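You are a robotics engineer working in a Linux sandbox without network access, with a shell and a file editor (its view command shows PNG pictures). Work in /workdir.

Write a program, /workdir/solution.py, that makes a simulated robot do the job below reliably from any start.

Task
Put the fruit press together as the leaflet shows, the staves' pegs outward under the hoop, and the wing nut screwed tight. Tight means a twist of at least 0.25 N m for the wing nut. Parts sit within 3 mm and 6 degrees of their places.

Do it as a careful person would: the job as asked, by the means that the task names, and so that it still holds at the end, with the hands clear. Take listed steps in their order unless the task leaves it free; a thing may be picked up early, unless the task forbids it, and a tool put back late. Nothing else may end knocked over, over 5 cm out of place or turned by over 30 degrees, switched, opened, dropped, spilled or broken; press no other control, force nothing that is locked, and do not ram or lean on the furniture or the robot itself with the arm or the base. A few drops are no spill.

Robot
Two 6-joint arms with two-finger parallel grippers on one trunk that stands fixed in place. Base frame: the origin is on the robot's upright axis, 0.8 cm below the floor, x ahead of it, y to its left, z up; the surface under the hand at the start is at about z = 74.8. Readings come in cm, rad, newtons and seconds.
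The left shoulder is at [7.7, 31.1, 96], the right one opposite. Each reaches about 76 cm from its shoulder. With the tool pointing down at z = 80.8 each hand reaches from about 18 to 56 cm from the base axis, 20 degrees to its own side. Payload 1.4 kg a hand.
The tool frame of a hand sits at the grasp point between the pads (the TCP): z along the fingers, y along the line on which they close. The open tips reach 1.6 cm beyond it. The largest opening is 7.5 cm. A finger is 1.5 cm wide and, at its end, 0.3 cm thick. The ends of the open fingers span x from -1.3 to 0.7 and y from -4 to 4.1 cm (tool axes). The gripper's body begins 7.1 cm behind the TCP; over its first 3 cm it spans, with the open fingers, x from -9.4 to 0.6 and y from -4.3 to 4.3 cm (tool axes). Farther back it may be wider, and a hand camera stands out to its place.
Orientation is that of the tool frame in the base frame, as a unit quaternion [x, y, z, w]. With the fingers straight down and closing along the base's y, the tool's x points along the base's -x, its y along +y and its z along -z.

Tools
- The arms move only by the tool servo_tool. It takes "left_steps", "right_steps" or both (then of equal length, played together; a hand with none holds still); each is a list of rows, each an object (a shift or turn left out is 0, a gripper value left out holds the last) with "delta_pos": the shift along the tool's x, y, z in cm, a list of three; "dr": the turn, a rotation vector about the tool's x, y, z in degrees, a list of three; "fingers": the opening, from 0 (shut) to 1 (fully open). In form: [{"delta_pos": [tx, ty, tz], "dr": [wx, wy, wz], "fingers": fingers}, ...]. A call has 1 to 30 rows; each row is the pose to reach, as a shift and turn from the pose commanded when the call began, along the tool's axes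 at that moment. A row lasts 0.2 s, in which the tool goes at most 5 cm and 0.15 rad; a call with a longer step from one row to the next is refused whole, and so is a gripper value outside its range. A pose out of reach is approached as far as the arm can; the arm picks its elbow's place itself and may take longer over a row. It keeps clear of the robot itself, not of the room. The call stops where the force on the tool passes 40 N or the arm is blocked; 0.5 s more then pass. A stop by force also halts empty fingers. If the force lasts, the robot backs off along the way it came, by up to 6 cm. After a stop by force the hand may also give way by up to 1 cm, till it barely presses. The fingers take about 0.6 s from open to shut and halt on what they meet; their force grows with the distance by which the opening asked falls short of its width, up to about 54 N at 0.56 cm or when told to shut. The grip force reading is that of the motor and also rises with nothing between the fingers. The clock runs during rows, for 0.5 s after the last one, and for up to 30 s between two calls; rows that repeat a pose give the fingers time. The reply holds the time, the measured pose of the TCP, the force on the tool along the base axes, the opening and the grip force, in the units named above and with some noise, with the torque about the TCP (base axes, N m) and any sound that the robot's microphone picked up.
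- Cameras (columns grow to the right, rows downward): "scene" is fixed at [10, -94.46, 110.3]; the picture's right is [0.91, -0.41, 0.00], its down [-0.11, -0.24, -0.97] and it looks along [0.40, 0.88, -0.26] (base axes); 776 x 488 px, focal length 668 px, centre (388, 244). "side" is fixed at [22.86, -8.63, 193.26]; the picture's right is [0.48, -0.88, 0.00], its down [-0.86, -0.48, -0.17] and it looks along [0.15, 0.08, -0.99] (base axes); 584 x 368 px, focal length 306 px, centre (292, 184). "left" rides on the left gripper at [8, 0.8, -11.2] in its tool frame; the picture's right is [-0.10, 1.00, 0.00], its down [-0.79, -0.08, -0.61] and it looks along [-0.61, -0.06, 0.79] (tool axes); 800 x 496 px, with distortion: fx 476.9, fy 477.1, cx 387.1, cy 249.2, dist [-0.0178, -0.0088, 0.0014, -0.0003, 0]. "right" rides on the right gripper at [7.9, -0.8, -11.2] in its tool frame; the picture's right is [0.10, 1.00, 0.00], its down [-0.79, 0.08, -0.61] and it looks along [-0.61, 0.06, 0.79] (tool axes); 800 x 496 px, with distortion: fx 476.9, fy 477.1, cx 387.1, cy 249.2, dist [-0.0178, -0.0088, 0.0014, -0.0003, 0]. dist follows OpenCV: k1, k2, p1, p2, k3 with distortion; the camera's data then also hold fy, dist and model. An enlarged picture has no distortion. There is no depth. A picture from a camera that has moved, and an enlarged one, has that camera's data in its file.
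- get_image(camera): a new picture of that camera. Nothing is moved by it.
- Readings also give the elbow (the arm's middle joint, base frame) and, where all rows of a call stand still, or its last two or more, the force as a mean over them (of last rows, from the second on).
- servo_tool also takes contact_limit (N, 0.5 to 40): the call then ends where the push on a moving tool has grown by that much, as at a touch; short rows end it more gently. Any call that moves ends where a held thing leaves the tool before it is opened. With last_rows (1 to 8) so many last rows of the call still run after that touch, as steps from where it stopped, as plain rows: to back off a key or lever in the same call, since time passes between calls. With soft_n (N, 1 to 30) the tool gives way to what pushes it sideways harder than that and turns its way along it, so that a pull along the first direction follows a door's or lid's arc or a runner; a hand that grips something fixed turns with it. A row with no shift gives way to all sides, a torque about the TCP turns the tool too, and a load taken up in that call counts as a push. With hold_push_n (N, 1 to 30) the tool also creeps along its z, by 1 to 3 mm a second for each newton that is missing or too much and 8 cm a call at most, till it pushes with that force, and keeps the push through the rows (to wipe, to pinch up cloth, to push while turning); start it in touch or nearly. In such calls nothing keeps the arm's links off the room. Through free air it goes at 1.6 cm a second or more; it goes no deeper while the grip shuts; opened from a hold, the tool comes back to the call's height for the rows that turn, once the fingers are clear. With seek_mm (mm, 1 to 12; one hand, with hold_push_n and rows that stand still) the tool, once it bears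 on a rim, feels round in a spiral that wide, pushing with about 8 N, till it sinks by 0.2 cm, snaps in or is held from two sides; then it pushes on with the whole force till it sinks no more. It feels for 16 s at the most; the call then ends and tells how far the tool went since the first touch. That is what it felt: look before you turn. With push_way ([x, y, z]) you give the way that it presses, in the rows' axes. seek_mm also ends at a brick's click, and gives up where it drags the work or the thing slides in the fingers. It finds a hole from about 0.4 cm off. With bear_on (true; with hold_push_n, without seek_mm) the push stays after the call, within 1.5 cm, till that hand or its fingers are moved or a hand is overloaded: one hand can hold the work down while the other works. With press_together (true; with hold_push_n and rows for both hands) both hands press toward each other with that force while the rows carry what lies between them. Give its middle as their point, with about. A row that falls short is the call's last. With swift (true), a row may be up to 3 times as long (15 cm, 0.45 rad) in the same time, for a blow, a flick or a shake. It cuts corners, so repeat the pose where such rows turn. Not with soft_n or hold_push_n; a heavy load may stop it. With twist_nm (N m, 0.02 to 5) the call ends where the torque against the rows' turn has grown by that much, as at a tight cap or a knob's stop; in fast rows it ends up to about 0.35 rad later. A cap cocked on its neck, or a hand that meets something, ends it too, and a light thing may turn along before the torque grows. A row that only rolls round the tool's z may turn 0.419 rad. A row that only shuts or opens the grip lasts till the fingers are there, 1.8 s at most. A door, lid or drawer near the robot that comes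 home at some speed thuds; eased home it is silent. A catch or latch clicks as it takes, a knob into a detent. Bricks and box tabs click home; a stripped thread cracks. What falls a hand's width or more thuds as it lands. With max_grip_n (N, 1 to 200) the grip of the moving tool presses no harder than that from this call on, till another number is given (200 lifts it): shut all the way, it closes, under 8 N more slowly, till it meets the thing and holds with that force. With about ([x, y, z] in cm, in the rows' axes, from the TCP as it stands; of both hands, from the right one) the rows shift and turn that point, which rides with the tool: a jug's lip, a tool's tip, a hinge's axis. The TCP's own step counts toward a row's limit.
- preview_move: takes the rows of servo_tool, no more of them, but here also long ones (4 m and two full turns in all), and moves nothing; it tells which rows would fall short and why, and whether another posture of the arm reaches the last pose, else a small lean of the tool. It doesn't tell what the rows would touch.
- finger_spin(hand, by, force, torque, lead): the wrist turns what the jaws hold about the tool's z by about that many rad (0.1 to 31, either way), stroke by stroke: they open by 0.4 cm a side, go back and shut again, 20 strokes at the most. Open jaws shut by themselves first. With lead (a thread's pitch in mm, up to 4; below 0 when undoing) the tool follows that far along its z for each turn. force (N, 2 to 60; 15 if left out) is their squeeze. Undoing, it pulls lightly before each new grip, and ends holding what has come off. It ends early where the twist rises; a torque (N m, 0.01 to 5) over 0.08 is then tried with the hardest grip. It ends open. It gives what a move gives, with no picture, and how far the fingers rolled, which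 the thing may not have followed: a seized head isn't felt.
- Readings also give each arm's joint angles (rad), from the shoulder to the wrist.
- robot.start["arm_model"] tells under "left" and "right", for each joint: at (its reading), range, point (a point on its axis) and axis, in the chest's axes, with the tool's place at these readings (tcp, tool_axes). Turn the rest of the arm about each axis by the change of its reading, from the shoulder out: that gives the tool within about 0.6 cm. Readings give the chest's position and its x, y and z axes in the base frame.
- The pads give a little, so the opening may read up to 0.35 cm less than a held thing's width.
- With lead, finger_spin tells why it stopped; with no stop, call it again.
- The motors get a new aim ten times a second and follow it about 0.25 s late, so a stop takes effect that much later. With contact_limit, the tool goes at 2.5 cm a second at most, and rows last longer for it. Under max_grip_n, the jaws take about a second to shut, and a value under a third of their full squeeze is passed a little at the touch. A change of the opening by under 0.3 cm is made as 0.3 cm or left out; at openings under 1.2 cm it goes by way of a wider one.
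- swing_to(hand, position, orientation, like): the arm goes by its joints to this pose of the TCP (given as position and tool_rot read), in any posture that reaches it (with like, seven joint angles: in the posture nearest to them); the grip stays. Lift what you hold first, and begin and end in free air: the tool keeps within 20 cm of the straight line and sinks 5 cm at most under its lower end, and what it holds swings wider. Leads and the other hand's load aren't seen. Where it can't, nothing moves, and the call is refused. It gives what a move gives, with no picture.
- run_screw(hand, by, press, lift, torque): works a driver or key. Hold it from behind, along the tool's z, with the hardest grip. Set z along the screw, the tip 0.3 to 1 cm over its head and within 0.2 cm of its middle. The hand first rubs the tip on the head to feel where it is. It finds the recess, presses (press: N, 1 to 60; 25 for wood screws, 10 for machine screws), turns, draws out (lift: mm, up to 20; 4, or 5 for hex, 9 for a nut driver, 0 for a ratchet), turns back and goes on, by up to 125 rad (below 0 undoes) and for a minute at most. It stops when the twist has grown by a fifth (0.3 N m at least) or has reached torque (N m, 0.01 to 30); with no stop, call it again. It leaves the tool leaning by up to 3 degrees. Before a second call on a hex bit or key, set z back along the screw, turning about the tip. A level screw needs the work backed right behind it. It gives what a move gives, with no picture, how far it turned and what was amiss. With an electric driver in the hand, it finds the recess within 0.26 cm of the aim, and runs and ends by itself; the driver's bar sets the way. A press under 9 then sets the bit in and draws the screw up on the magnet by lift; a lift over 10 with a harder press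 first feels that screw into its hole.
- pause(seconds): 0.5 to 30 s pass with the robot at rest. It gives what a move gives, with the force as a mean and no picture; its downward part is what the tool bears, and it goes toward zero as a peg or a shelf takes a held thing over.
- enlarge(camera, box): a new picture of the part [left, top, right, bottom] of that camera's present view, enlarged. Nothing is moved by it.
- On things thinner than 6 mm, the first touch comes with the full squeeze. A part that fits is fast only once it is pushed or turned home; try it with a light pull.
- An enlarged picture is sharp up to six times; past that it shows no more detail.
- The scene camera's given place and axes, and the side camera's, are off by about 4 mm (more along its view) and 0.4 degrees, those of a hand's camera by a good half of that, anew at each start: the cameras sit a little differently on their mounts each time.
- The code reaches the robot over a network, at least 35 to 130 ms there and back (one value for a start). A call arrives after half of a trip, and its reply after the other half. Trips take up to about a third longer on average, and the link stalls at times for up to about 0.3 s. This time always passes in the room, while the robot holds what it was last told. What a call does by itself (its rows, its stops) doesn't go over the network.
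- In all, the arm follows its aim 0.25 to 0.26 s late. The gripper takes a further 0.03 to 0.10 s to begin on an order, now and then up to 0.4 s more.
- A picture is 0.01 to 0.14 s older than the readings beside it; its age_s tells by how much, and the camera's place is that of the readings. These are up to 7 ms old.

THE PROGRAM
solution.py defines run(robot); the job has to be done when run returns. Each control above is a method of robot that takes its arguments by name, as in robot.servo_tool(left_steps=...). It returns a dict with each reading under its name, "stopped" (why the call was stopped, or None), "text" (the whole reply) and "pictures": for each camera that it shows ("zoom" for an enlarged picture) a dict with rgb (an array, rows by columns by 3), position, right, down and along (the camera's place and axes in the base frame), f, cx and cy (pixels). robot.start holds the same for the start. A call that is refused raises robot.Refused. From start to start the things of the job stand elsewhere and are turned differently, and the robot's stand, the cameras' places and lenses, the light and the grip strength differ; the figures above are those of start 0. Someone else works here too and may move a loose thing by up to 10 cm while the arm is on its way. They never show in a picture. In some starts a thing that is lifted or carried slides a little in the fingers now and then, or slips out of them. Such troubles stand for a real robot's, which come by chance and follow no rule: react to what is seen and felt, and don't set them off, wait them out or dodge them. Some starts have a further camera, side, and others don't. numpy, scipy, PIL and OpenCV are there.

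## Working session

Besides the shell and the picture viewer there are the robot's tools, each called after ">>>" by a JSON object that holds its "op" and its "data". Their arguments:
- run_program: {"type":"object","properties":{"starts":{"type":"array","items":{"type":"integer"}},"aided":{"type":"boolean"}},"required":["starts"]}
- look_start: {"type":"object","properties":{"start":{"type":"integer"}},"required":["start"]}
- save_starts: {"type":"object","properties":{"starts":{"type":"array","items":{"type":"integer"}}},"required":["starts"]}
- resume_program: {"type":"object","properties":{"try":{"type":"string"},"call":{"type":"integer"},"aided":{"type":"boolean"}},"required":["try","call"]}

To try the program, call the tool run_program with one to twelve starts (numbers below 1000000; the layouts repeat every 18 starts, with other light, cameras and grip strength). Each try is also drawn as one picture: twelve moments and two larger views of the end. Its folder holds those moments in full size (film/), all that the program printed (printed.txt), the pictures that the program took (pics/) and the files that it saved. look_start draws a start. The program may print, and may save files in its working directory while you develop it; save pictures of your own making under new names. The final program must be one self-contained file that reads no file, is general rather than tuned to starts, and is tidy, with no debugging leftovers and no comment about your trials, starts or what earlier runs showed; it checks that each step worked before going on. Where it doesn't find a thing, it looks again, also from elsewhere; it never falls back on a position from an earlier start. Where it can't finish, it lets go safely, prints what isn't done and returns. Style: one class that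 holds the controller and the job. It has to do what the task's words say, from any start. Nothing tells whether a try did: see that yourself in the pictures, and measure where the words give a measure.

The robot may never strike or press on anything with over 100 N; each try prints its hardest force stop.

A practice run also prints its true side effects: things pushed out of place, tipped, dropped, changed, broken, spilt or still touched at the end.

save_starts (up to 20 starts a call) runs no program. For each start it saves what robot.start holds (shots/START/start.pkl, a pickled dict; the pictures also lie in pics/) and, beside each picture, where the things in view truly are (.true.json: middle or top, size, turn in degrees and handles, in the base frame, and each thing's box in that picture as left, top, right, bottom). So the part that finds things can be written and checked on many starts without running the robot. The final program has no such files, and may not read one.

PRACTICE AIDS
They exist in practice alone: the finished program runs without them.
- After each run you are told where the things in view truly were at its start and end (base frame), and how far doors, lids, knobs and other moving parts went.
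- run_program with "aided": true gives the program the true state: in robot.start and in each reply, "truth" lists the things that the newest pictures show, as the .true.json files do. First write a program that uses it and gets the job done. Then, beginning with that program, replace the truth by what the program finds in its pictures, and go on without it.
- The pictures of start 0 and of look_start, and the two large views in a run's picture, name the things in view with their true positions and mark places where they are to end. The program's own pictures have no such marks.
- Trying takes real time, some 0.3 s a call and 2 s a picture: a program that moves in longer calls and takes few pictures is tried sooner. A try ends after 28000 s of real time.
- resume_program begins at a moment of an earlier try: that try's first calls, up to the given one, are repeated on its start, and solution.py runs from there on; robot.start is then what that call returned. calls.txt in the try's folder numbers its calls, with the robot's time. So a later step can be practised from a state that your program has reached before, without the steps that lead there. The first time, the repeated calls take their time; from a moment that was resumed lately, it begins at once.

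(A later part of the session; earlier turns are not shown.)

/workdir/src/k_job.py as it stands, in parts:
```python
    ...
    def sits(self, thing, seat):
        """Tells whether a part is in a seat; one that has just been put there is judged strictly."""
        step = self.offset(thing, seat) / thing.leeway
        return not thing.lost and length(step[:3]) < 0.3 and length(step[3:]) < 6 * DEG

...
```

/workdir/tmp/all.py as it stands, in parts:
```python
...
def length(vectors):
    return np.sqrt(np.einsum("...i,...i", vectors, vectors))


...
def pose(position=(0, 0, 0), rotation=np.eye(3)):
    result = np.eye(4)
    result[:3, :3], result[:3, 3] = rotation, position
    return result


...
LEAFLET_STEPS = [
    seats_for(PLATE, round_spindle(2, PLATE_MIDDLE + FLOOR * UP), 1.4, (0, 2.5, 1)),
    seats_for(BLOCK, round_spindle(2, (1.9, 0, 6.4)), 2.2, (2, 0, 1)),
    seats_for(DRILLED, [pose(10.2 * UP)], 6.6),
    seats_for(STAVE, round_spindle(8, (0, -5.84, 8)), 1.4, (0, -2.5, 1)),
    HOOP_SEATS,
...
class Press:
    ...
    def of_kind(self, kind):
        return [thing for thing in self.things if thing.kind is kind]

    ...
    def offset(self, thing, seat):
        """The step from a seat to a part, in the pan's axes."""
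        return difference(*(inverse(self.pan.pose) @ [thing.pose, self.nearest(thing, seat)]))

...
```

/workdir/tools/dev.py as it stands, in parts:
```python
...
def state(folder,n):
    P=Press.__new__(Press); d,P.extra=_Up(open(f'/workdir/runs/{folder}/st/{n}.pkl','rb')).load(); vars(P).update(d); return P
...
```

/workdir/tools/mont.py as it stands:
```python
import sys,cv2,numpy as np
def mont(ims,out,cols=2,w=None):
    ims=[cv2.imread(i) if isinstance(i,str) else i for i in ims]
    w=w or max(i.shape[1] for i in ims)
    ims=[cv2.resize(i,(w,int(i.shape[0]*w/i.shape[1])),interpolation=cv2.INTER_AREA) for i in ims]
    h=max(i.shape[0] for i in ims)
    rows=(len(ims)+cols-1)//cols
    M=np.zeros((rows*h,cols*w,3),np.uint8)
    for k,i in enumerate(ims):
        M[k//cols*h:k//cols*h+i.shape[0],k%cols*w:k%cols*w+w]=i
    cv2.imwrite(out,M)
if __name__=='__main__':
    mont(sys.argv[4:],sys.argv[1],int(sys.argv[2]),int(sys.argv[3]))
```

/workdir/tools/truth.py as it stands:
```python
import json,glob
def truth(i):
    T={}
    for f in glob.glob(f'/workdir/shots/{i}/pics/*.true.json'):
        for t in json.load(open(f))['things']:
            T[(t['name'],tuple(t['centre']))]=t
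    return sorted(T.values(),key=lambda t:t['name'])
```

View /workdir/tmp/a.jpg

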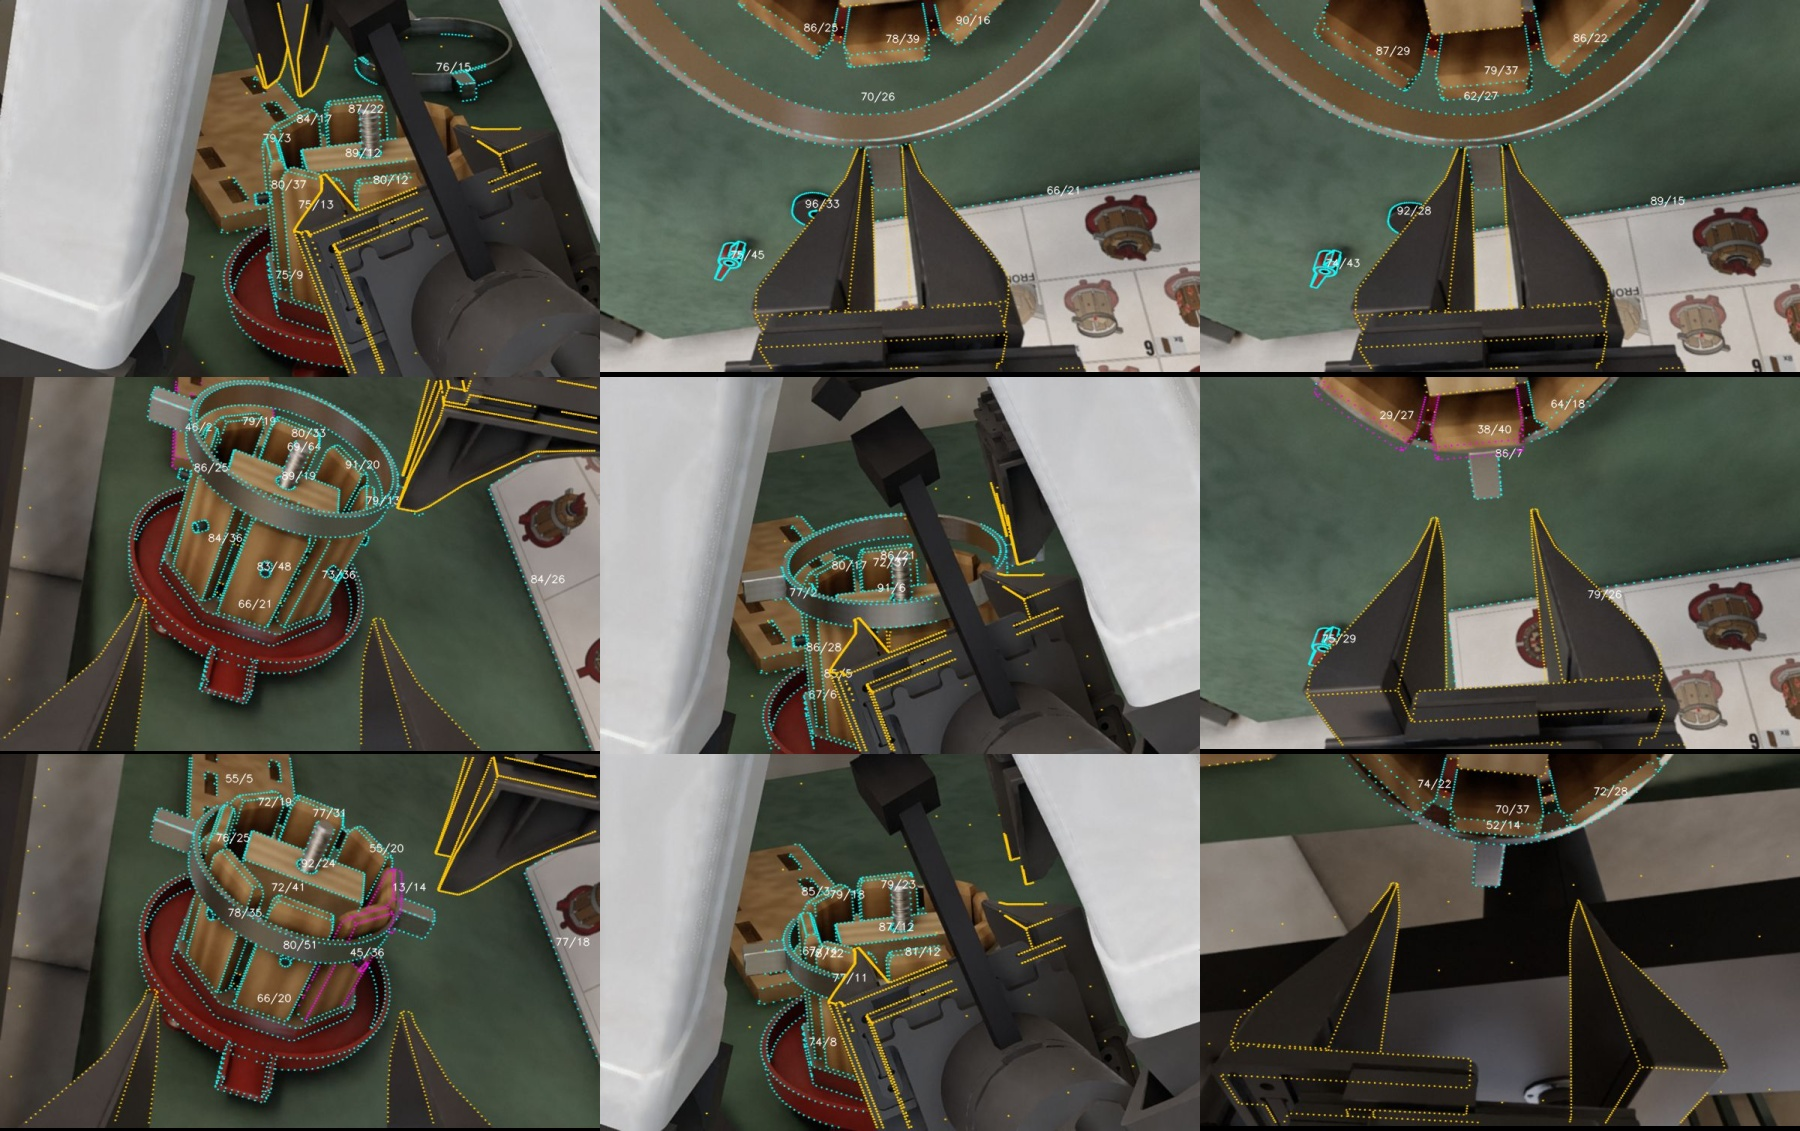

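```bash
cd /workdir && cat tools/dev.py | head -80; ls runs/030_start96/pics | tail -70 | tr '\n' ' '
```

```text
import sys,os,pickle,json,time,glob
sys.path.insert(0,'/workdir/tools')
exec(compile(''.join(open(f).read() for f in sorted(glob.glob('/workdir/src/*.py'))),'/workdir/tmp/all.py','exec'))
open('/workdir/tmp/all.py','w').write(''.join(open(f).read() for f in sorted(glob.glob('/workdir/src/*.py'))))
from mont import mont
from truth import truth
np.set_printoptions(precision=3,suppress=True,linewidth=200)
exec(open('/workdir/tools/devfun.py').read())
def records(path):
    R=[]
    with open(path+'/rec.pkl','rb') as f:
        while True:
            try: R.append(pickle.load(f))
            except EOFError: return R
def decoded(r): return {**r,'pictures':{c:{**p,'rgb':cv2.imdecode(p['rgb'],1)} for c,p in r['pictures'].items()}}
class Loose:
    """replays a record picture by picture"""
    Refused=KeyError
    def __init__(s,path): s.R=records(path); s.start=decoded(s.R[0][2]); s.n=0
    def __getattr__(s,name):
        def f(**k):
            j=next(i for i in range(s.n+1,len(s.R)) if s.R[i][0] in('get_image','enlarge'))
            if name in('get_image','enlarge'):
                j=next(i for i in range(j,len(s.R)) if s.R[i][1].get('camera')==k['camera']); s.R.insert(s.n+1,s.R.pop(j)) if s.R[j-1][0]=='enlarge' else None
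                s.n=next(i for i in range(s.n+1,len(s.R)) if s.R[i][0] in('get_image','enlarge')); return decoded(s.R[s.n][2])
            return next(s.R[i][2] for i in range(j,-1,-1) if 'left_position' in s.R[i][2])
        return f
Press.debug=lambda s,v:None; Press.trace=lambda s,*a:None; Press.keep=lambda s,*a:None
Press.note=lambda s,*a,level=1:print(*a) if level<=VERB[0] else None
VERB=[1]
def surveyed(path):
    P=Press(Loose(path)); out=[]
    def keep(n,v): out.append(v); raise StopIteration
    P.keep=keep; P.route=lambda arm,goal:goal[None]
    try: P.survey()
    except StopIteration: pass
    return P,out[0]
def refit(P,views,kind,make,par,rounds=6,sig=.3):
    """fits shape parameters; make(**par) gives a shape"""
    names=list(par); p0=dict(par)
    for it in range(rounds):
        s=kind.shape=make(**par); D=[]
        for n in names:
            e=make(**{**par,n:par[n]+1e-4}).ends; D.append((e[s.edge,0]+s.along[:,None]*(e[s.edge,1]-e[s.edge,0])-s.points)/1e-4)
        D=np.array(D); H=np.eye(len(names))/sig**2; g=np.array([p0[n]-par[n] for n in names])/sig**2; sup=[]
        for v,others,things in views:
            d=render(v,others,blank(v))
            for t in things:
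                e=visible_edges(v,d,t)
                if len(e.points)<30: continue
                W=np.diag([.1]*3+[.004]*3)**2; f=fit_edges(v,t.pose,e,W); sup.append(f.support)
                blur=max(1.2,6*(1-1.3*it/rounds))*v.f/apart(v.pose,t.pose)[0]/13
                pl,wo=find_steps(v,e,project(v,apply(t.pose,e.points))[0],int(3*blur)+2); b=wo*np.exp(-.5*((pl-(f.slopes@f.step)[:,None]*(it>rounds/2))/blur)**2)
                m=pl[np.arange(len(b)),b.argmax(1)]; w=b.max(1)/(b.max(1)+.25)/blur**2/3
                J=np.c_[f.slopes,np.einsum('pnj,nj->np',D[:,e.index],f.slopes[:,:3]@t.pose[:3,:3])]
                A=J.T*w@J; c=J.T*w@m; K=A[6:,:6]@inverse(A[:6,:6]+inverse(W)); H+=A[6:,6:]-K@A[:6,6:]; g+=c[6:]-K@c[:6]
        for n,x in zip(names,np.linalg.solve(H,g)): par[n]+=float(x)
        print(np.mean(sup).round(2),end=' ')
    print(kind.name,{n:round(x,2) for n,x in par.items()})
def traces(path):
    R=[]
    with open(path+'/trace.pkl','rb') as f:
        while True:
            try: R.append(pickle.load(f))
            except EOFError: return R
def start_of(path): return pickle.load(open(path+'/rec.pkl','rb'))[2]
_KINDS=[PAN,PLATE,BLOCK,DRILLED,STAVE,HOOP,DISC,NUT,RACK,LEAFLET]
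class _Up(pickle.Unpickler):
    def persistent_load(s,n): return next(k for k in _KINDS if k.name==n)
def state(folder,n):
    P=Press.__new__(Press); d,P.extra=_Up(open(f'/workdir/runs/{folder}/st/{n}.pkl','rb')).load(); vars(P).update(d); return P
def plan_map(P,sites=(),out='tmp/a.jpg',k=3):
    im=np.where(P.table>0,230,90).astype(np.uint8)
    im=cv2.cvtColor(cv2.resize(im,None,fx=k,fy=k,interpolation=0),cv2.COLOR_GRAY2BGR)
    def dot(p,c,r=0): q=((p-CORNER)/CELL*k).astype(int); cv2.circle(im,(int(q[1]),int(q[0])),r,c,-1)
    for t in P.things:
        if not t.lost:
            for p in apply(t.pose,t.kind.shape.points): dot(p,(0,0,255))
    for s in sites: dot(s[-1][:3,3],(0,160,0),2)
    for a in P.arms: dot(P.foot(a)+(5,0,0),(255,0,0),5)
642_zoom.json 642_zoom.png 643_zoom.json 643_zoom.png 654_right.json 654_right.png 655_zoom.json 655_zoom.png 656_zoom.json 656_zoom.png 661_left.json 661_left.png 662_zoom.json 662_zoom.png 663_zoom.json 663_zoom.png 669_left.json 669_left.png 670_zoom.json 670_zoom.png 671_zoom.json 671_zoom.png 675_right.json 675_right.png 677_right.json 677_right.png 679_right.json 679_right.png 680_zoom.json 680_zoom.png 681_zoom.json 681_zoom.png 684_right.json 684_right.png 685_zoom.json 685_zoom.png 686_zoom.json 686_zoom.png 693_right.json 693_right.png 694_zoom.json 694_zoom.png 695_zoom.json 695_zoom.png 698_right.json 698_right.png 702_right.json 702_right.png 705_right.json 705_right.png 711_right.json 711_right.png 716_left.json 716_left.png 720_left.json 720_left.png 722_left.json 722_left.png 724_left.json 724_left.png 725_zoom.json 725_zoom.png 726_zoom.json 726_zoom.png 736_left.json 736_left.png 737_zoom.json 737_zoom.png 738_zoom.json 738_zoom.png 
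```

```bash
cd /workdir && python3 tools/mont.py tmp/a.jpg 3 640 runs/030_start96/dbg/{279,285,294,300,302,303,304,324,327}.jpg; cat > tmp/t.py <<'E'
from dev import *
for n in (530,630,685):
    P=state('030_start96',n); print(n)
    for seats in LEAFLET_STEPS[:4]:
        for t in P.of_kind(seats[0].kind):
            o=min((P.offset(t,s) for s in seats),key=lambda o:length(o[:3]))
            print(' ',t.kind.name,t.pose[:3,3].round(1),(o*[1,1,1,57,57,57]).round(2),t.lost,t.unseen,round(t.leeway,2),any(P.sits(t,s) for s in seats))
E
cp tmp/a.jpg tmp/b.jpg; ./py tmp/t.py
```

```text
530
  half plate [32.9 -2.2  3.9] [ 0.02 -0.1  -0.01  0.92  0.05  0.02] False 0 1.05 True
  half plate [34.   2.3  3.9] [-0.11 -0.04 -0.05 -0.54 -0.21  0.45] False 0 1.05 True
  beech block [35.3 -0.4  6.4] [-0.02 -0.06  0.02  0.15 -1.19  0.03] False 0 1.05 True
  beech block [31.6  0.6  6.4] [-0.06 -0.06  0.    0.02 -0.26  0.09] False 0 1.05 True
  drilled block [33.4  0.1 10.2] [-0.11 -0.06 -0.02 -0.06 -0.1  -0.16] False 0 1.05 True
  stave [30.6  5.2  8. ] [-0.06  0.01  0.03 -0.04  0.47 -0.25] False 0 0.79 True
  stave [36.4 -4.9  8. ] [-0.02  0.01  0.04 -0.05  0.02 -0.18] False 0 1.05 True
  stave [35.   5.8  8. ] [-0.03  0.02  0.04 -0.08 -0.02 -0.26] False 0 0.93 True
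  stave [28.4 -2.8  8. ] [ 0.01 -0.01  0.03  0.05  0.08  0.02] False 0 1.0 True
  stave [39.1 -1.4  8. ] [-0.06  0.01  0.04  0.33  0.07  0.26] False 0 1.05 True
  stave [27.9  1.6  8. ] [-0.02 -0.03  0.04 -0.24 -0.03 -0.08] False 0 0.86 True
  stave [32.  -5.5  8.1] [ 0.01  0.04  0.05  0.   -0.09 -0.3 ] False 0 1.05 True
  stave [38.6  3.   8. ] [ 0.02  0.01  0.03  0.21  0.09 -0.1 ] False 0 1.05 True
630
  half plate [32.9 -2.2  3.9] [ 0.02 -0.1  -0.01  0.92  0.05  0.02] False 0 1.05 True
  half plate [34.   2.3  3.9] [-0.11 -0.04 -0.05 -0.55 -0.21  0.45] False 0 1.05 True
  beech block [35.3 -0.4  6.4] [-0.01 -0.04  0.01  0.08 -1.29  0.08] False 0 1.05 True
  beech block [31.6  0.6  6.4] [-0.06 -0.06  0.    0.45  0.03  0.12] False 0 1.05 True
  drilled block [33.4  0.1 10.2] [-0.1  -0.06 -0.01  0.16 -0.01 -0.11] False 0 1.05 True
  stave [30.6  5.2  8. ] [-0.04 -0.02  0.04  0.11  0.06 -0.44] False 0 0.93 True
  stave [36.3 -4.9  8. ] [-0.1   0.04  0.03 -0.25 -0.27 -0.01] False 0 1.05 True
  stave [35.   5.8  8.1] [-0.05  0.01  0.05  0.19  0.06 -0.36] False 0 1.05 True
  stave [28.4 -2.7  8.1] [-0.06  0.    0.05 -0.03 -0.28  0.3 ] False 0 1.05 True
  stave [39.2 -1.4  8. ] [ 0.05 -0.    0.05  0.26 -0.08  0.61] True 4 1.05 False
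  stave [27.8  1.6  8.1] [-0.04 -0.04  0.05 -0.2  -0.06 -0.12] False 0 1.0 True
  stave [32.  -5.3  8.1] [-0.03  0.16  0.05 -1.94 -0.67 -0.16] False 0 1.05 True
  stave [38.5  3.   8. ] [-0.1  -0.04  0.02  0.61 -0.44  0.24] True 5 1.05 False
685
  half plate [32.9 -2.2  3.9] [ 0.04 -0.09 -0.04  0.87  0.26  0.01] False 0 1.05 True
  half plate [34.   2.4  3.9] [-0.11 -0.04 -0.05 -0.55 -0.21  0.45] False 0 1.05 True
  beech block [35.3 -0.4  6.4] [ 0.   -0.04  0.    0.08 -1.26  0.07] False 0 1.05 True
  beech block [31.6  0.6  6.4] [-0.05 -0.05 -0.03  0.63  0.17  0.05] False 0 1.05 True
  drilled block [33.4  0.1 10.2] [-0.1  -0.02 -0.02  0.15 -0.08 -0.16] False 0 1.05 True
  stave [30.6  5.2  8. ] [-0.04  0.01  0.03 -0.15  0.05 -0.26] False 0 1.0 True
  stave [36.4 -4.9  8. ] [-0.02 -0.02  0.04 -0.26  0.02 -0.14] False 0 1.05 True
  stave [35.   5.8  8.1] [-0.05  0.03  0.05  0.07  0.02 -0.74] False 0 1.05 True
  stave [28.5 -2.7  8. ] [-0.    0.02  0.04 -0.2   0.07  0.39] False 0 1.05 True
  stave [39.1 -1.3  8. ] [-0.05  0.04  0.02  0.34  0.05  0.03] False 0 1.05 True
  stave [27.8  1.7  8. ] [-0.05 -0.01  0.03 -0.13 -0.07 -0.  ] False 0 1.05 True
  stave [32.  -5.4  8. ] [-0.02  0.04  0.02 -0.92 -0.02 -0.17] False 0 1.05 True
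  stave [38.3  3.6  7.9] [  -0.48    0.49   -0.14 -118.99  121.05    5.67] False 0 1.05 False
```

View /workdir/tmp/b.jpg

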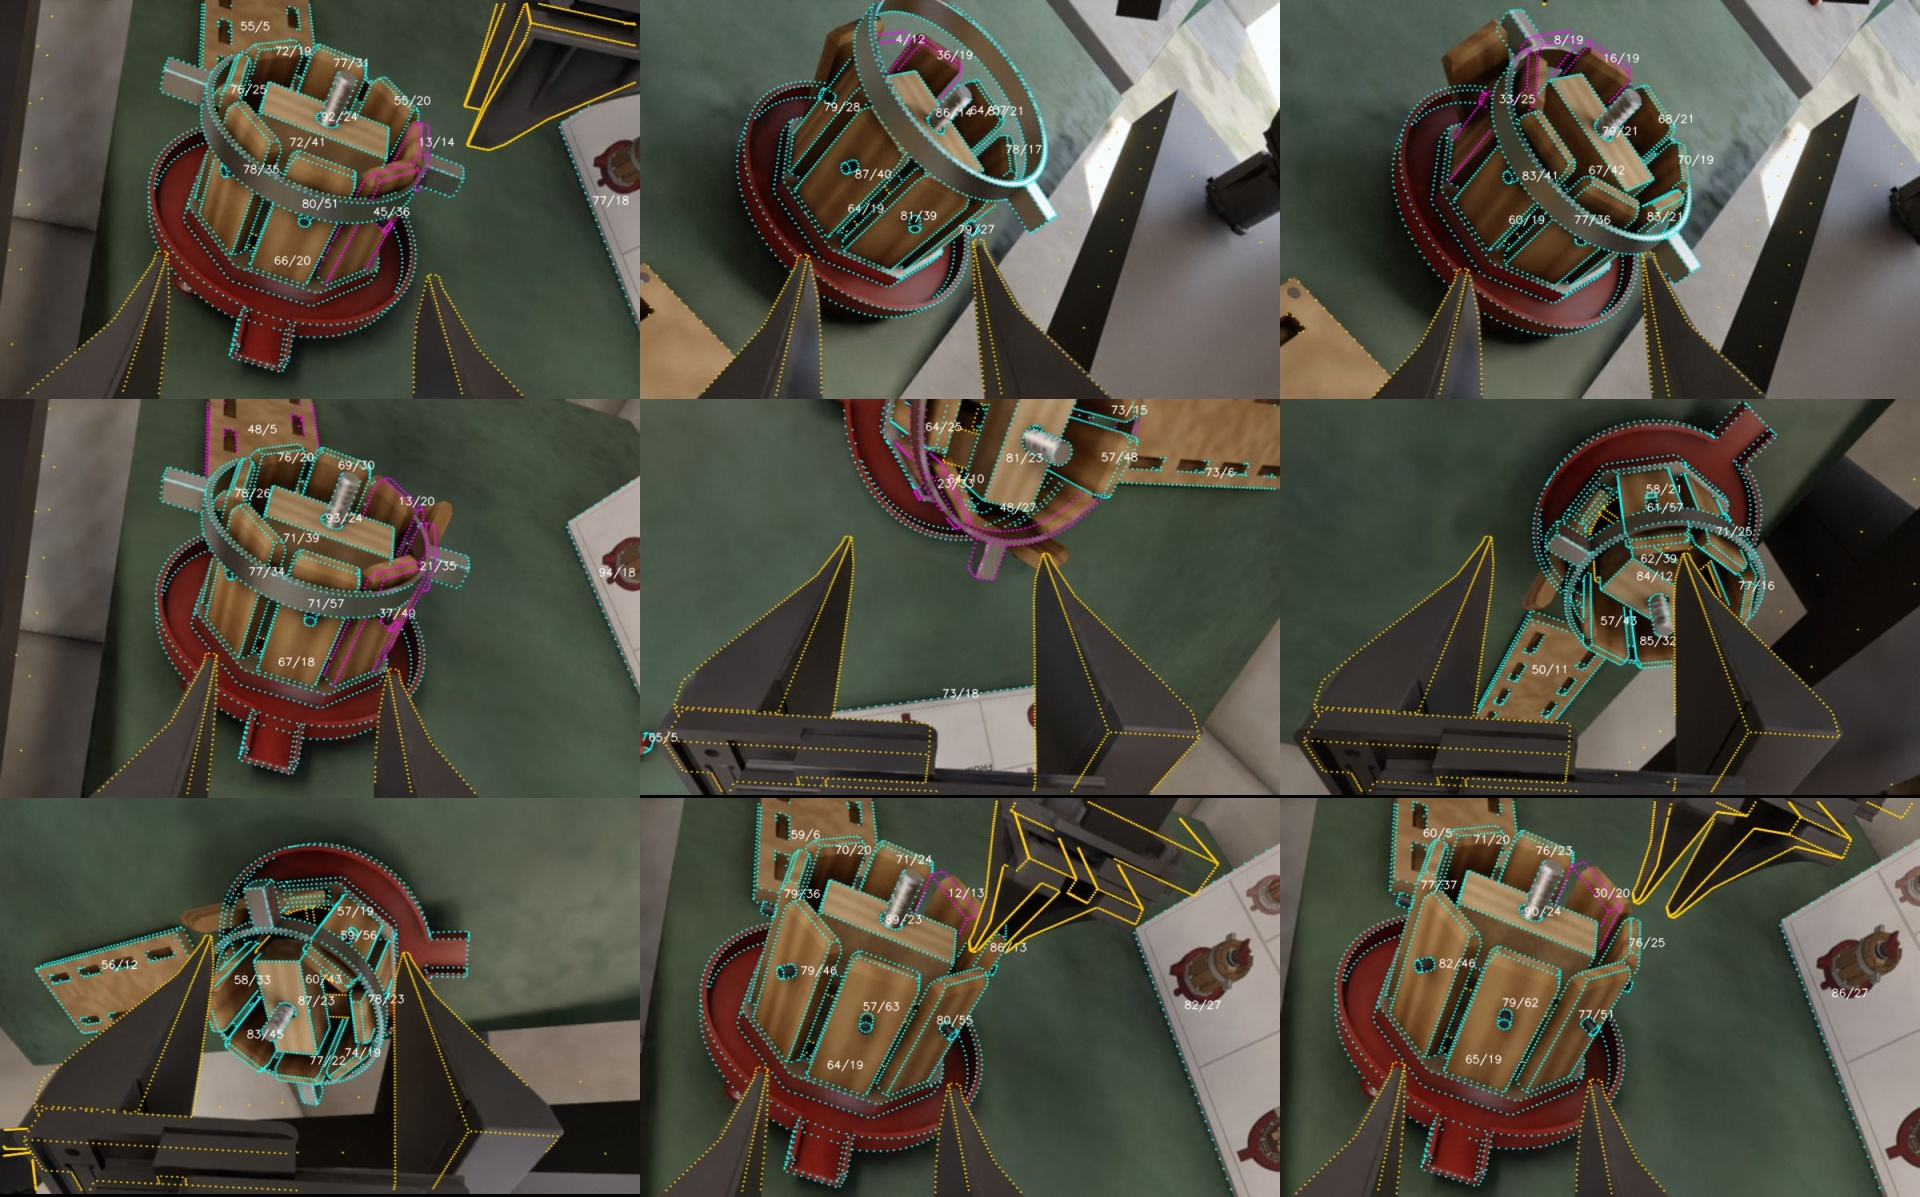

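```bash
cd /workdir && for d in runs/02[0-9]_* runs/030_*; do grep -B1 "LEFT hoop" <(grep "down \|LEFT hoop" $d/log.txt) | sed "s|^|${d:5} |" | cut -c1-120; done; cat src/g_motion.py
```

```text
023_start71 [1322|827|368]   down [-0.    0.12  0.02  0.16 -0.05  0.09] [-0.6, 2.0, 3.3]
023_start71 [1326|833|371]   LEFT hoop [-0.12  0.07  0.01  0.65 -0.59 -0.12]
024_start79 [763|481|245]   down 6 [ 0.08  0.07 -0.1   0.62 -0.94 -0.2 ] [-2.1, 1.3, 7.2]
024_start79 [769|487|248]   LEFT hoop [-0.03 -0.01  0.31  1.04 -2.26  0.14]
024_start82 [850|550|276]   down 3 [-0.08 -0.05  0.03 -0.14  0.95  0.41] [-2.7, -2.2, 6.4]
024_start82 [855|556|279]   LEFT hoop [ 0.03 -0.01  0.23 -0.3   1.87  0.36]
027_start89 [996|625|293]   down 3 [-0.15  0.08 -0.01 -0.13 -0.16  0.24] [0.4, 1.2, 5.8]
027_start89 [1000|631|296]   LEFT hoop [-0.11  0.02  0.25 -0.01 -2.06  0.04]
028_start93 [900|551|257]   down 0 [-0.08 -0.06  0.03 -0.01  0.03  0.39] [-1.9, 1.5, 4.4]
028_start93 [904|557|260]   LEFT hoop [-0.14 -0.07  0.06  0.2  -0.43  0.53]
029_start94 [897|566|292]   down 3 [-0.12 -0.09  0.06 -0.27  0.49  0.28] [-1.8, 0.4, 6.2]
029_start94 [902|572|295]   LEFT hoop [-0.22 -0.05  0.04  0.13 -0.25 -0.31]
029_start95 [1038|624|298]   down 0 [ 0.1   0.18  0.03  0.23 -0.15 -0.09] [-0.3, -0.9, 4.7]
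029_start95 [1043|630|301]   LEFT hoop [ 0.06  0.12  0.05 -0.35  0.22  0.23]
030_start96 [865|553|277]   down 3 [-0.29  0.06 -0.07 -0.01  0.39 -0.05] [-0.7, 0.2, 4.7]
030_start96 [870|559|280]   LEFT hoop [-0.42  0.14  0.03  0.17 -0.4  -0.46]
030_start96 --
030_start96 [939|600|292]   down 6 [-0.48 -0.06  0.16  0.25  0.91  0.11] [0.9, 1.5, 8.3]
030_start96 [945|606|295]   LEFT hoop [-0.66  0.1   0.22 -0.08  0.27  0.04]
030_start98 [949|562|266]   down 3 [-0.02 -0.04 -0.07  0.01 -0.08 -0.07] [0.9, 1.4, 4.5]
030_start98 [954|568|269]   LEFT hoop [-0.03  0.    0.05 -0.09 -0.26 -0.05]
    # ------------------------------------------------------------ moving

    def postures(self, arm, tools):
        """The joint readings at which the tool truly has these poses."""
        joints = backward(arm.chain, inverse(arm.base.pose) @ tools)
        return joints - self.bend(arm, joints - arm.offsets.local)

    def tools(self, arm, joints):
        return arm.base.pose @ forward(arm.chain, joints + self.bend(arm, joints))

    def bodies(self, arm, joints):
        """An arm's hand and links as they stand in a posture."""
        moves = arm.base.pose @ link_moves(arm.chain, joints + self.bend(arm, joints))
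        links = [altered(link, pose=moves[link.link] @ link.local) for link in arm.links]
        return [altered(arm, pose=moves[5] @ arm.chain.tool), *links]

    def clearance(self, arm, joints, gap, obstacles, carried=None):
        """For each posture, the room around the arm and what it carries (points in tool axes)."""
        middles, radii = arm_balls(arm.chain, joints + self.bend(arm, joints), gap, carried)
        middles = apply(arm.base.pose, middles)
        distances = np.minimum(middles - self.space[0], self.space[1] - middles).min(-1)
        low, high = middles.min((0, 1)), middles.max((0, 1))
        for thing in obstacles:
            origin, reach = thing.pose[:3, 3], thing.kind.size + 4
            if length(np.clip(origin, low, high) - origin) < reach + 4:
                near = length(middles - origin) < reach + radii
                if near.any():
                    distances[near] = np.minimum(distances[near], distance_to(
                        thing.kind.blocks, apply(inverse(thing.pose), middles[near])))
        return (distances - radii).min(1)

    def room(self, arm, joints):
        """The clearance of an arm as it now is, with its load, at these postures."""
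        carried = apply(arm.load.local, arm.load.kind.outline) if arm.load else None
        return self.clearance(arm, joints, arm.gap, self.scenery(arm, arm.load), carried)

    def play(self, arm, commands, gap=None, **options):
        """Sends joint commands as rows. Tells whether the arm did them all."""
        for first in range(0, len(commands), 20):
            chunk = commands[first:first + 20]
            rows = [{"delta_pos": step[:3, 3].tolist(), "dr": (rotvec(step[:3, :3]) / DEG).tolist()}
                    for step in inverse(forward(arm.chain, arm.command)) @ forward(arm.chain, chunk)]
            if gap is not None:
                rows[0]["fingers"] = float(np.clip(gap / FULL_GAP, 0, 1))
            self.read(self.robot.servo_tool(**{arm.name + "_steps": rows}, **options))
            arm.command = chunk[-1]
            self.trace(arm, chunk)  # DEV
            if self.reply["stopped"] or "out of reach" in self.reply["text"]:
                self.note("STOPPED", self.reply["stopped"], [l for l in self.reply["text"].splitlines() if "reach" in l], arm.joints.round(2), level=0)  # DEV
                for each in self.arms:
                    each.command, each.in_step = each.joints, False
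                return False
        return True

    def sag(self, arm, joints):
        """What the command has to add so that the arm bears its load and exerts its force."""
        torques = np.zeros_like(joints) + 0.01 * arm.force @ jacobian(arm.chain, arm.joints)[:3]
        if arm.load:
            weight = 5, arm.load.kind.mass, apply(arm.chain.tool, arm.load.local[:3, 3])
            torques -= weight_torques(arm.chain, joints, [weight])
        return torques / STIFFNESS

    def follow(self, arm, path, pace=1.0, rest=2, free=True, **options):
        """Goes through postures, with each joint's command ahead by its friction.

        The friction is learnt from where moves through free air end.
        """
        path = np.vstack([arm.joints, path])
        fine = along(path, np.linspace(0, len(path) - 1, 24 * len(path)))
        sag = self.sag(arm, fine)
        leads = [np.clip(arm.command - arm.joints - sag[0], *arm.friction)]
        for step in np.diff(fine, axis=0):
            leads.append(np.clip(leads[-1] + 15 * step, *arm.friction))
        commands = np.vstack([arm.command, fine + sag + leads])
        commands = np.clip(commands, *(arm.chain.limits + (0.005, -0.005)).T)
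        done = self.play(arm, paced(arm.chain, commands, pace, rest), **options)
        if done and free and rest:
            arm.friction += 0.2 * (leads[-1] == arm.friction) * np.clip(fine[-1] - arm.joints, -0.01, 0.01)
            arm.in_step &= np.abs(fine[-1] - arm.joints).max() < 0.04
        self.note("   follow", arm.name, ((arm.joints - fine[-1]) * 1000).round(0), (leads[-1] * 1000).round(0), (arm.pose - self.tools(arm, fine[-1]))[:3, 3].round(2), level=3)  # DEV
        return done

    def line(self, arm, *tools):
        """The postures along straight lines from where the tool is through these poses."""
        return self.postures(arm, straight([arm.pose, *tools]))

    def get_in_step(self, arm):
        """After a stop the commanded pose isn't known; a swing in free air sets it anew."""
        if not arm.in_step:
            joints = arm.joints + self.sag(arm, arm.joints)
            self.note('swing', arm.name)  # DEV
            target = self.chest @ forward(arm.chain, joints)
            try:
                self.read(self.robot.swing_to(
                    hand=arm.name, position=target[:3, 3].tolist(),
                    orientation=Rotation.from_matrix(target[:3, :3]).as_quat().tolist(),
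                    like=self.reply[arm.name + "_joint angles"]))
            except self.robot.Refused as error:
                self.note("swing refused", error)  # DEV
                return
            arm.command, arm.in_step = joints, not self.reply["stopped"]

    def route(self, arm, goal):
        """A short path to a posture that keeps well clear of everything, or None."""
        ends = np.array([arm.joints, goal])
        low, high = (arm.chain.limits + (0.05, -0.05)).T
        rooms, places = self.room(arm, ends), forward(arm.chain, ends)
        lifts = [backward(arm.chain, np.array([raised(place, h) for h in (0, 4, 8, 13, 20)]))
                 for place in places]
        vias = np.array(list(itertools.product(*lifts)))
        stations = np.concatenate([np.linspace(k, k + 1, n, endpoint=False)
                                   for k, n in enumerate((7, 16, 7))])
        for noise in (None, 0, 0.25, 0.2, 0.12, 0.3, 0.12, 0.06):
            if noise:
                vias = best[1:3] + noise * self.chance.normal(size=(30, 2, 6)) * self.chance.random((30, 2, 1))
                vias[0] = best[1:3]
            paths = np.array([[ends[0], *np.clip(pair, np.maximum(low, (-9, -9, 0.6, -9, 0, -9)), high), goal]
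                              for pair in (vias[:1] if noise is None else vias)])
            joints = np.array([along(path, stations) for path in paths])
            room = self.room(arm, joints.reshape(-1, 6)).reshape(len(paths), -1)
            tools = forward(arm.chain, joints)
            distance, angle = apart(tools[:, :, None], places)
            wanted = np.minimum((0.8 * rooms + 0.15 * (distance + 10 * angle)).min(2), 3)
            lack = np.maximum(wanted - room, -12 * slack(arm.chain, joints)).max(1, initial=0)
            choice = np.argmin(row_counts(tools).sum(1) + 15 * lack + 30 * lack ** 2)
            best = paths[choice]
            if lack[choice] < (0.01 if noise is None else 0.3):
                break
        self.note("   route", noise, lack[choice].round(2), room[choice].min().round(2), rooms.round(1), level=3)  # DEV
        return best[1:] if room[choice].min() > min(rooms[0], max(rooms[1], -0.5), 1.1) - 0.3 else None

    def travel(self, arm, goal, **options):
        self.get_in_step(arm)
        path = self.route(arm, goal)
        return path is not None and self.follow(arm, path, **options)

    def approach(self, arm, goal, **options):
        """Travels to a posture, after the other arm has got out of the way."""
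        self.park(self.other(arm), self.bodies(arm, goal))
        return self.travel(arm, goal, **options)

    def set_gap(self, arm, gap, rows=3, **options):
        return self.play(arm, np.tile(arm.command, (rows, 1)), gap, **options)

    def relax(self, arm):
        """Takes the strain off an arm, so that it doesn't spring when it lets go."""
        self.play(arm, paced(arm.chain, np.array([arm.command, arm.joints]), 0.5, 0))

    def foot(self, arm):
        """The point at the table's level about which an arm swings."""
        return apply(arm.base.pose, arm.chain.points[0]) * (1, 1, 0)

    def nearer_arm(self, frame):
        return min(self.arms, key=lambda arm: length(frame[:3, 3] - self.foot(arm)))

    def other(self, arm):
        return self.arms[arm is self.arms[0]]

    def viewpoints(self, arm, point, distances, slants=(0.2, 0.45, 0.7, 0.95)):
        """Postures in which the hand's camera sees a point past the fingers, and their costs."""
        tools = np.array([pose(point) @ turn(azimuth) @ turn(np.pi - slant, X) @ pose(-UP * distance)
                          for azimuth in circle(16) for slant in slants for distance in distances])
        tools = (tools[:, None] @ np.array([turn(roll) for roll in circle(16)])
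                 @ turn(-0.27, X) @ inverse(arm.camera.local)).reshape(-1, 4, 4)
        joints = self.postures(arm, tools)
        good = (slack(arm.chain, joints) > 0.08) & (tools[:, 2, 3] > 19) & (tools[:, 0, 3] > 24)
        good &= (joints[:, 1] > -0.9) & (joints[:, 2] < 2.5) & (tools[:, 1, 3] * -arm.side < 58)
        return joints[good], 3 * (1 + tools[good, 2, 2]) + 0.04 * length(tools[good, :3, 3] - point)

    def go_to_best(self, arm, joints, costs, **options):
        """Travels to the cheapest of some postures that has room."""
        joints = joints[np.argsort(costs)[:120]]
        return len(joints) and any(self.travel(arm, goal, **options)
                                   for goal in joints[self.room(arm, joints) > 3][:3])

    def park(self, arm, keep_off=()):
        """Takes an arm aside and up, with its camera on the pan unless it has to swing farther out."""
        joints, _ = self.viewpoints(arm, apply(self.pan.pose, 8 * UP), (45, 53, 61, 69), (0.5, 0.75, 0.95, 1.1))
        home = np.array([30, -44 * arm.side, 34])
        costs = length(self.tools(arm, joints)[:, :3, 3] - home) + 4 * np.abs(joints[:, 5])
        joints, costs = np.vstack([joints, joints - 0.5 * np.eye(6)[0]]), np.r_[costs, costs + 30]
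        costs += 15 * np.maximum(6.5 - self.clearance(arm, joints, arm.gap, keep_off), 0)
        if length(joints[costs < costs.min() + 5] - arm.joints).min() > 0.1:
            self.go_to_best(arm, joints, costs, rest=0)

    def look(self, arm, point, earlier=(), distance=33):
        """A view of a point by a hand's camera, from another posture than the earlier ones."""
        joints, costs = self.viewpoints(arm, point, (distance, distance + 6, distance + 12))
        costs += 0.6 * length(joints - arm.joints)
        for posture in earlier:
            costs += 3 * np.exp(-length(joints - posture) ** 2)
        self.go_to_best(arm, joints, costs, gap=None if arm.load else FULL_GAP)
        return self.picture(arm.name)
```

```bash
cd /workdir && sed -n 150,305p src/e_arm.py
```

```text
    finger = FINGER_BALLS + (0, gap / 2, 0, 0)
    hand = np.vstack([finger, finger * (1, -1, 1, 1), PALM_BALLS])
    if carried is not None:
        hand = np.vstack([hand, np.pad(carried, ((0, 0), (0, 1)))])
    groups = [(5, apply(chain.tool, hand[:, :3]), hand[:, 3])]
    for link, start, end, radius in chain.rods[1:]:
        count = int(length(end - start) / radius) + 2
        groups.append((link, np.linspace(start, end, count), np.full(count, radius)))
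    moves = link_moves(chain, joints).swapaxes(-1, -2)
    middles = [points @ moves[:, link, :3, :3] + moves[:, link, 3:, :3] for link, points, _ in groups]
    return np.concatenate(middles, 1), np.concatenate([radii for _, _, radii in groups])


def along(path, stations):
    """Points of a path at fractional indices."""
    return np.stack([np.interp(stations, np.arange(len(path)), track) for track in path.T], -1)


def straight(frames):
    """Poses on straight lines through frames, without the first."""
    poses = []
    for start, end in zip(frames, frames[1:]):
        step = difference(end, start)
        count = int(length(step[:3]) / 1.5 + length(step[3:]) / 0.15) + 1
        poses += [nudged(start, step * (k + 1) / count) for k in range(count)]
    return np.array(poses)


def row_counts(tools):
    """How many rows the tool needs from each pose to the next."""
    distance, angle = apart(tools[..., 1:, :, :], tools[..., :-1, :, :])
    return np.maximum(distance / 4.5, angle / 0.14)


def paced(chain, commands, pace, rest):
    """Rows along commands that speed up to pace, slow down and then rest."""
    gone = np.r_[0, np.cumsum(row_counts(forward(chain, commands)) + 1e-9)]
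    speeds = [1]
    while pace * sum(speeds) < gone[-1] or len(speeds) < 2:
        ramp = np.arange(1, len(speeds) + 2)
        speeds = np.minimum(np.minimum(ramp / 1.5, (ramp[::-1] - 0.5) / 3), 1)
    times = np.r_[np.cumsum(speeds) / sum(speeds), np.ones(rest)] * gone[-1]
    return along(commands, np.interp(times, gone, np.arange(len(gone))))


# ---------------------------------------------------------------- the job

TABLE_HEIGHT = 74.3
FRICTION = np.array([0.009, 0.023, 0.015, 0.020, 0.009, 0.014])
STIFFNESS = np.array([80, 80, 80, 10, 10, 10])
PLAY = np.array([1, 1.5, 2, 3, 3, 3]) * 1e-3
FOUND = 0.5
HOVER = 4.5
FIRST_SPACE = np.array([(-99, -60, 10), (45, 60, 199)])
CARRY_COST = 4
SHIFT = np.array([0.3, 0.3, 0.03, 0.005, 0.005, 0.05])
SLIDE = np.array([0.2, 0.02, 0.2, 0.003, 0.05, 0.003])
DROP = np.array([0.15, 0.15, 0.2, 0.03, 0.03, 0.03])


def seats_for(kind, frames, depth, entry=(0, 0, 0)):
    """Places in the pan. A part goes down so deep into its seat and comes from entry's side."""
    return [SimpleNamespace(kind=kind, local=frame, depth=depth, entry=entry) for frame in frames]


def round_spindle(count, position):
    return [turn(angle) @ pose(position) for angle in circle(count)]


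HOOP_SEATS = seats_for(HOOP, [pose(10.88 * UP)], 2.9)
LEAFLET_STEPS = [
    seats_for(PLATE, round_spindle(2, PLATE_MIDDLE + FLOOR * UP), 1.4, (0, 2.5, 1)),
    seats_for(BLOCK, round_spindle(2, (1.9, 0, 6.4)), 2.2, (2, 0, 1)),
    seats_for(DRILLED, [pose(10.2 * UP)], 6.6),
    seats_for(STAVE, round_spindle(8, (0, -5.84, 8)), 1.4, (0, -2.5, 1)),
    HOOP_SEATS,
    seats_for(DISC, round_spindle(12, 12.6 * UP), 3.0)]
NUT_SEATS = seats_for(NUT, round_spindle(12, 15.75 * UP), 0.75)
NUT_HOME, FIRST_STROKE, NUT_TWIST = 14.7, 0.8, 0.6


def over(frame, entry=(0, 0, 0), height=HOVER):
    """A site: the way down to a pose, which may be entered from beside (in the part's axes)."""
    return np.array([raised(frame, height) @ pose(entry), raised(frame, height), frame])


def upright(thing):
    return (thing.pose @ thing.kind.twins)[:, 2, 2].max() > 0.95


def sliding(shift):
    return np.array([pose(part * shift) for part in np.linspace(0, 1, 7)[1:]])


def swivels(thing):
    """Pushes of a fingertip that turn a long part by one of its ends."""
    middle = thing.pose[:3, 3] * (1, 1, 0)
    outline = apply(thing.pose, thing.kind.outline) - middle
    main = np.linalg.svd(outline * (1, 1, 0))[2][0]
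    for axis, angle in itertools.product((main, -main), (0.7, -0.7, 1, -1, 1.3, -1.3)):
        half, way = (outline @ axis).max(), np.cross(UP, axis) * np.sign(angle)
        end, pivot = outline[outline @ axis > half - 1.6], pose(middle - 0.5 * half * axis)
        touch = middle + (half - 0.9) * axis + ((end @ way).min() - 0.2) * way + 0.8 * end[:, 2].mean() * UP
        moves = np.array([pivot @ turn(part) @ inverse(pivot) for part in np.linspace(0, angle, 7)[1:]])
        tips = [touch - 1.8 * way, touch, *moved(moves, touch)]
        yield SimpleNamespace(tips=tips + [tips[-1] - 1.5 * unit(tips[-1] - tips[-2])],
                              moves=moves, force=np.zeros(3))


def pulls(thing, toward):
    """Pushes of a fingertip that draw a part along: on its top, or inside the hoop."""
    for distance, swerve in itertools.product((9, 6, 3), circle(16)):
        way, touch, press = rot(swerve * UP) @ toward, thing.pose[:3, 3].copy(), 6
        touch[2] = np.percentile(apply(thing.pose, thing.kind.outline)[:, 2], 85)
        if thing.kind is HOOP:
            touch, press = touch + 5.2 * way - UP, 0
        tips = [touch + 1.5 * UP, touch, *moved(sliding(distance * way), touch)]
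        yield SimpleNamespace(tips=tips + [tips[-1] + 1.5 * UP], moves=sliding(distance * way),
                              force=0.4 * press * way - press * UP)


def pressing(hoop):
    """The push of a fingertip on the hoop's higher lug."""
    touch = apply(hoop.pose, 8.2 * np.sign(hoop.pose[2, 0]) * X) + 0.8 * UP
    return SimpleNamespace(tips=[touch + height * UP for height in (2.5, 0.4, -0.2, 2.5)],
                           moves=[np.eye(4)], force=-4 * UP)


def cheapest_chain(costs, starts, goals):
    """The cheapest carries, as (site, grip) for each taking and putting, with their total cost.

    costs is by site and grip; the first sites are the starts and the next ones the goals.
    """
    totals, layers, best = np.where(np.arange(len(costs)) < starts, 0, np.inf), [], (np.inf, [])
    for _ in range(4):
        taking = totals[:, None] + costs
        putting = taking.min(0) + costs + CARRY_COST
        layers.append((taking.argmin(0), putting.argmin(1)))
        totals = putting.min(1)
        site, steps = starts + totals[starts:starts + goals].argmin(), []
        if totals[site] < best[0]:
            best = totals[site], steps
            for sources, grips in reversed(layers):
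                steps[:0] = [(sources[grips[site]], grips[site]), (site, grips[site])]
                site = steps[0][0]
    return best


class Stuck(Exception):
    """The job can't go on."""


def among(thing, things):
    return any(thing is other for other in things)
```

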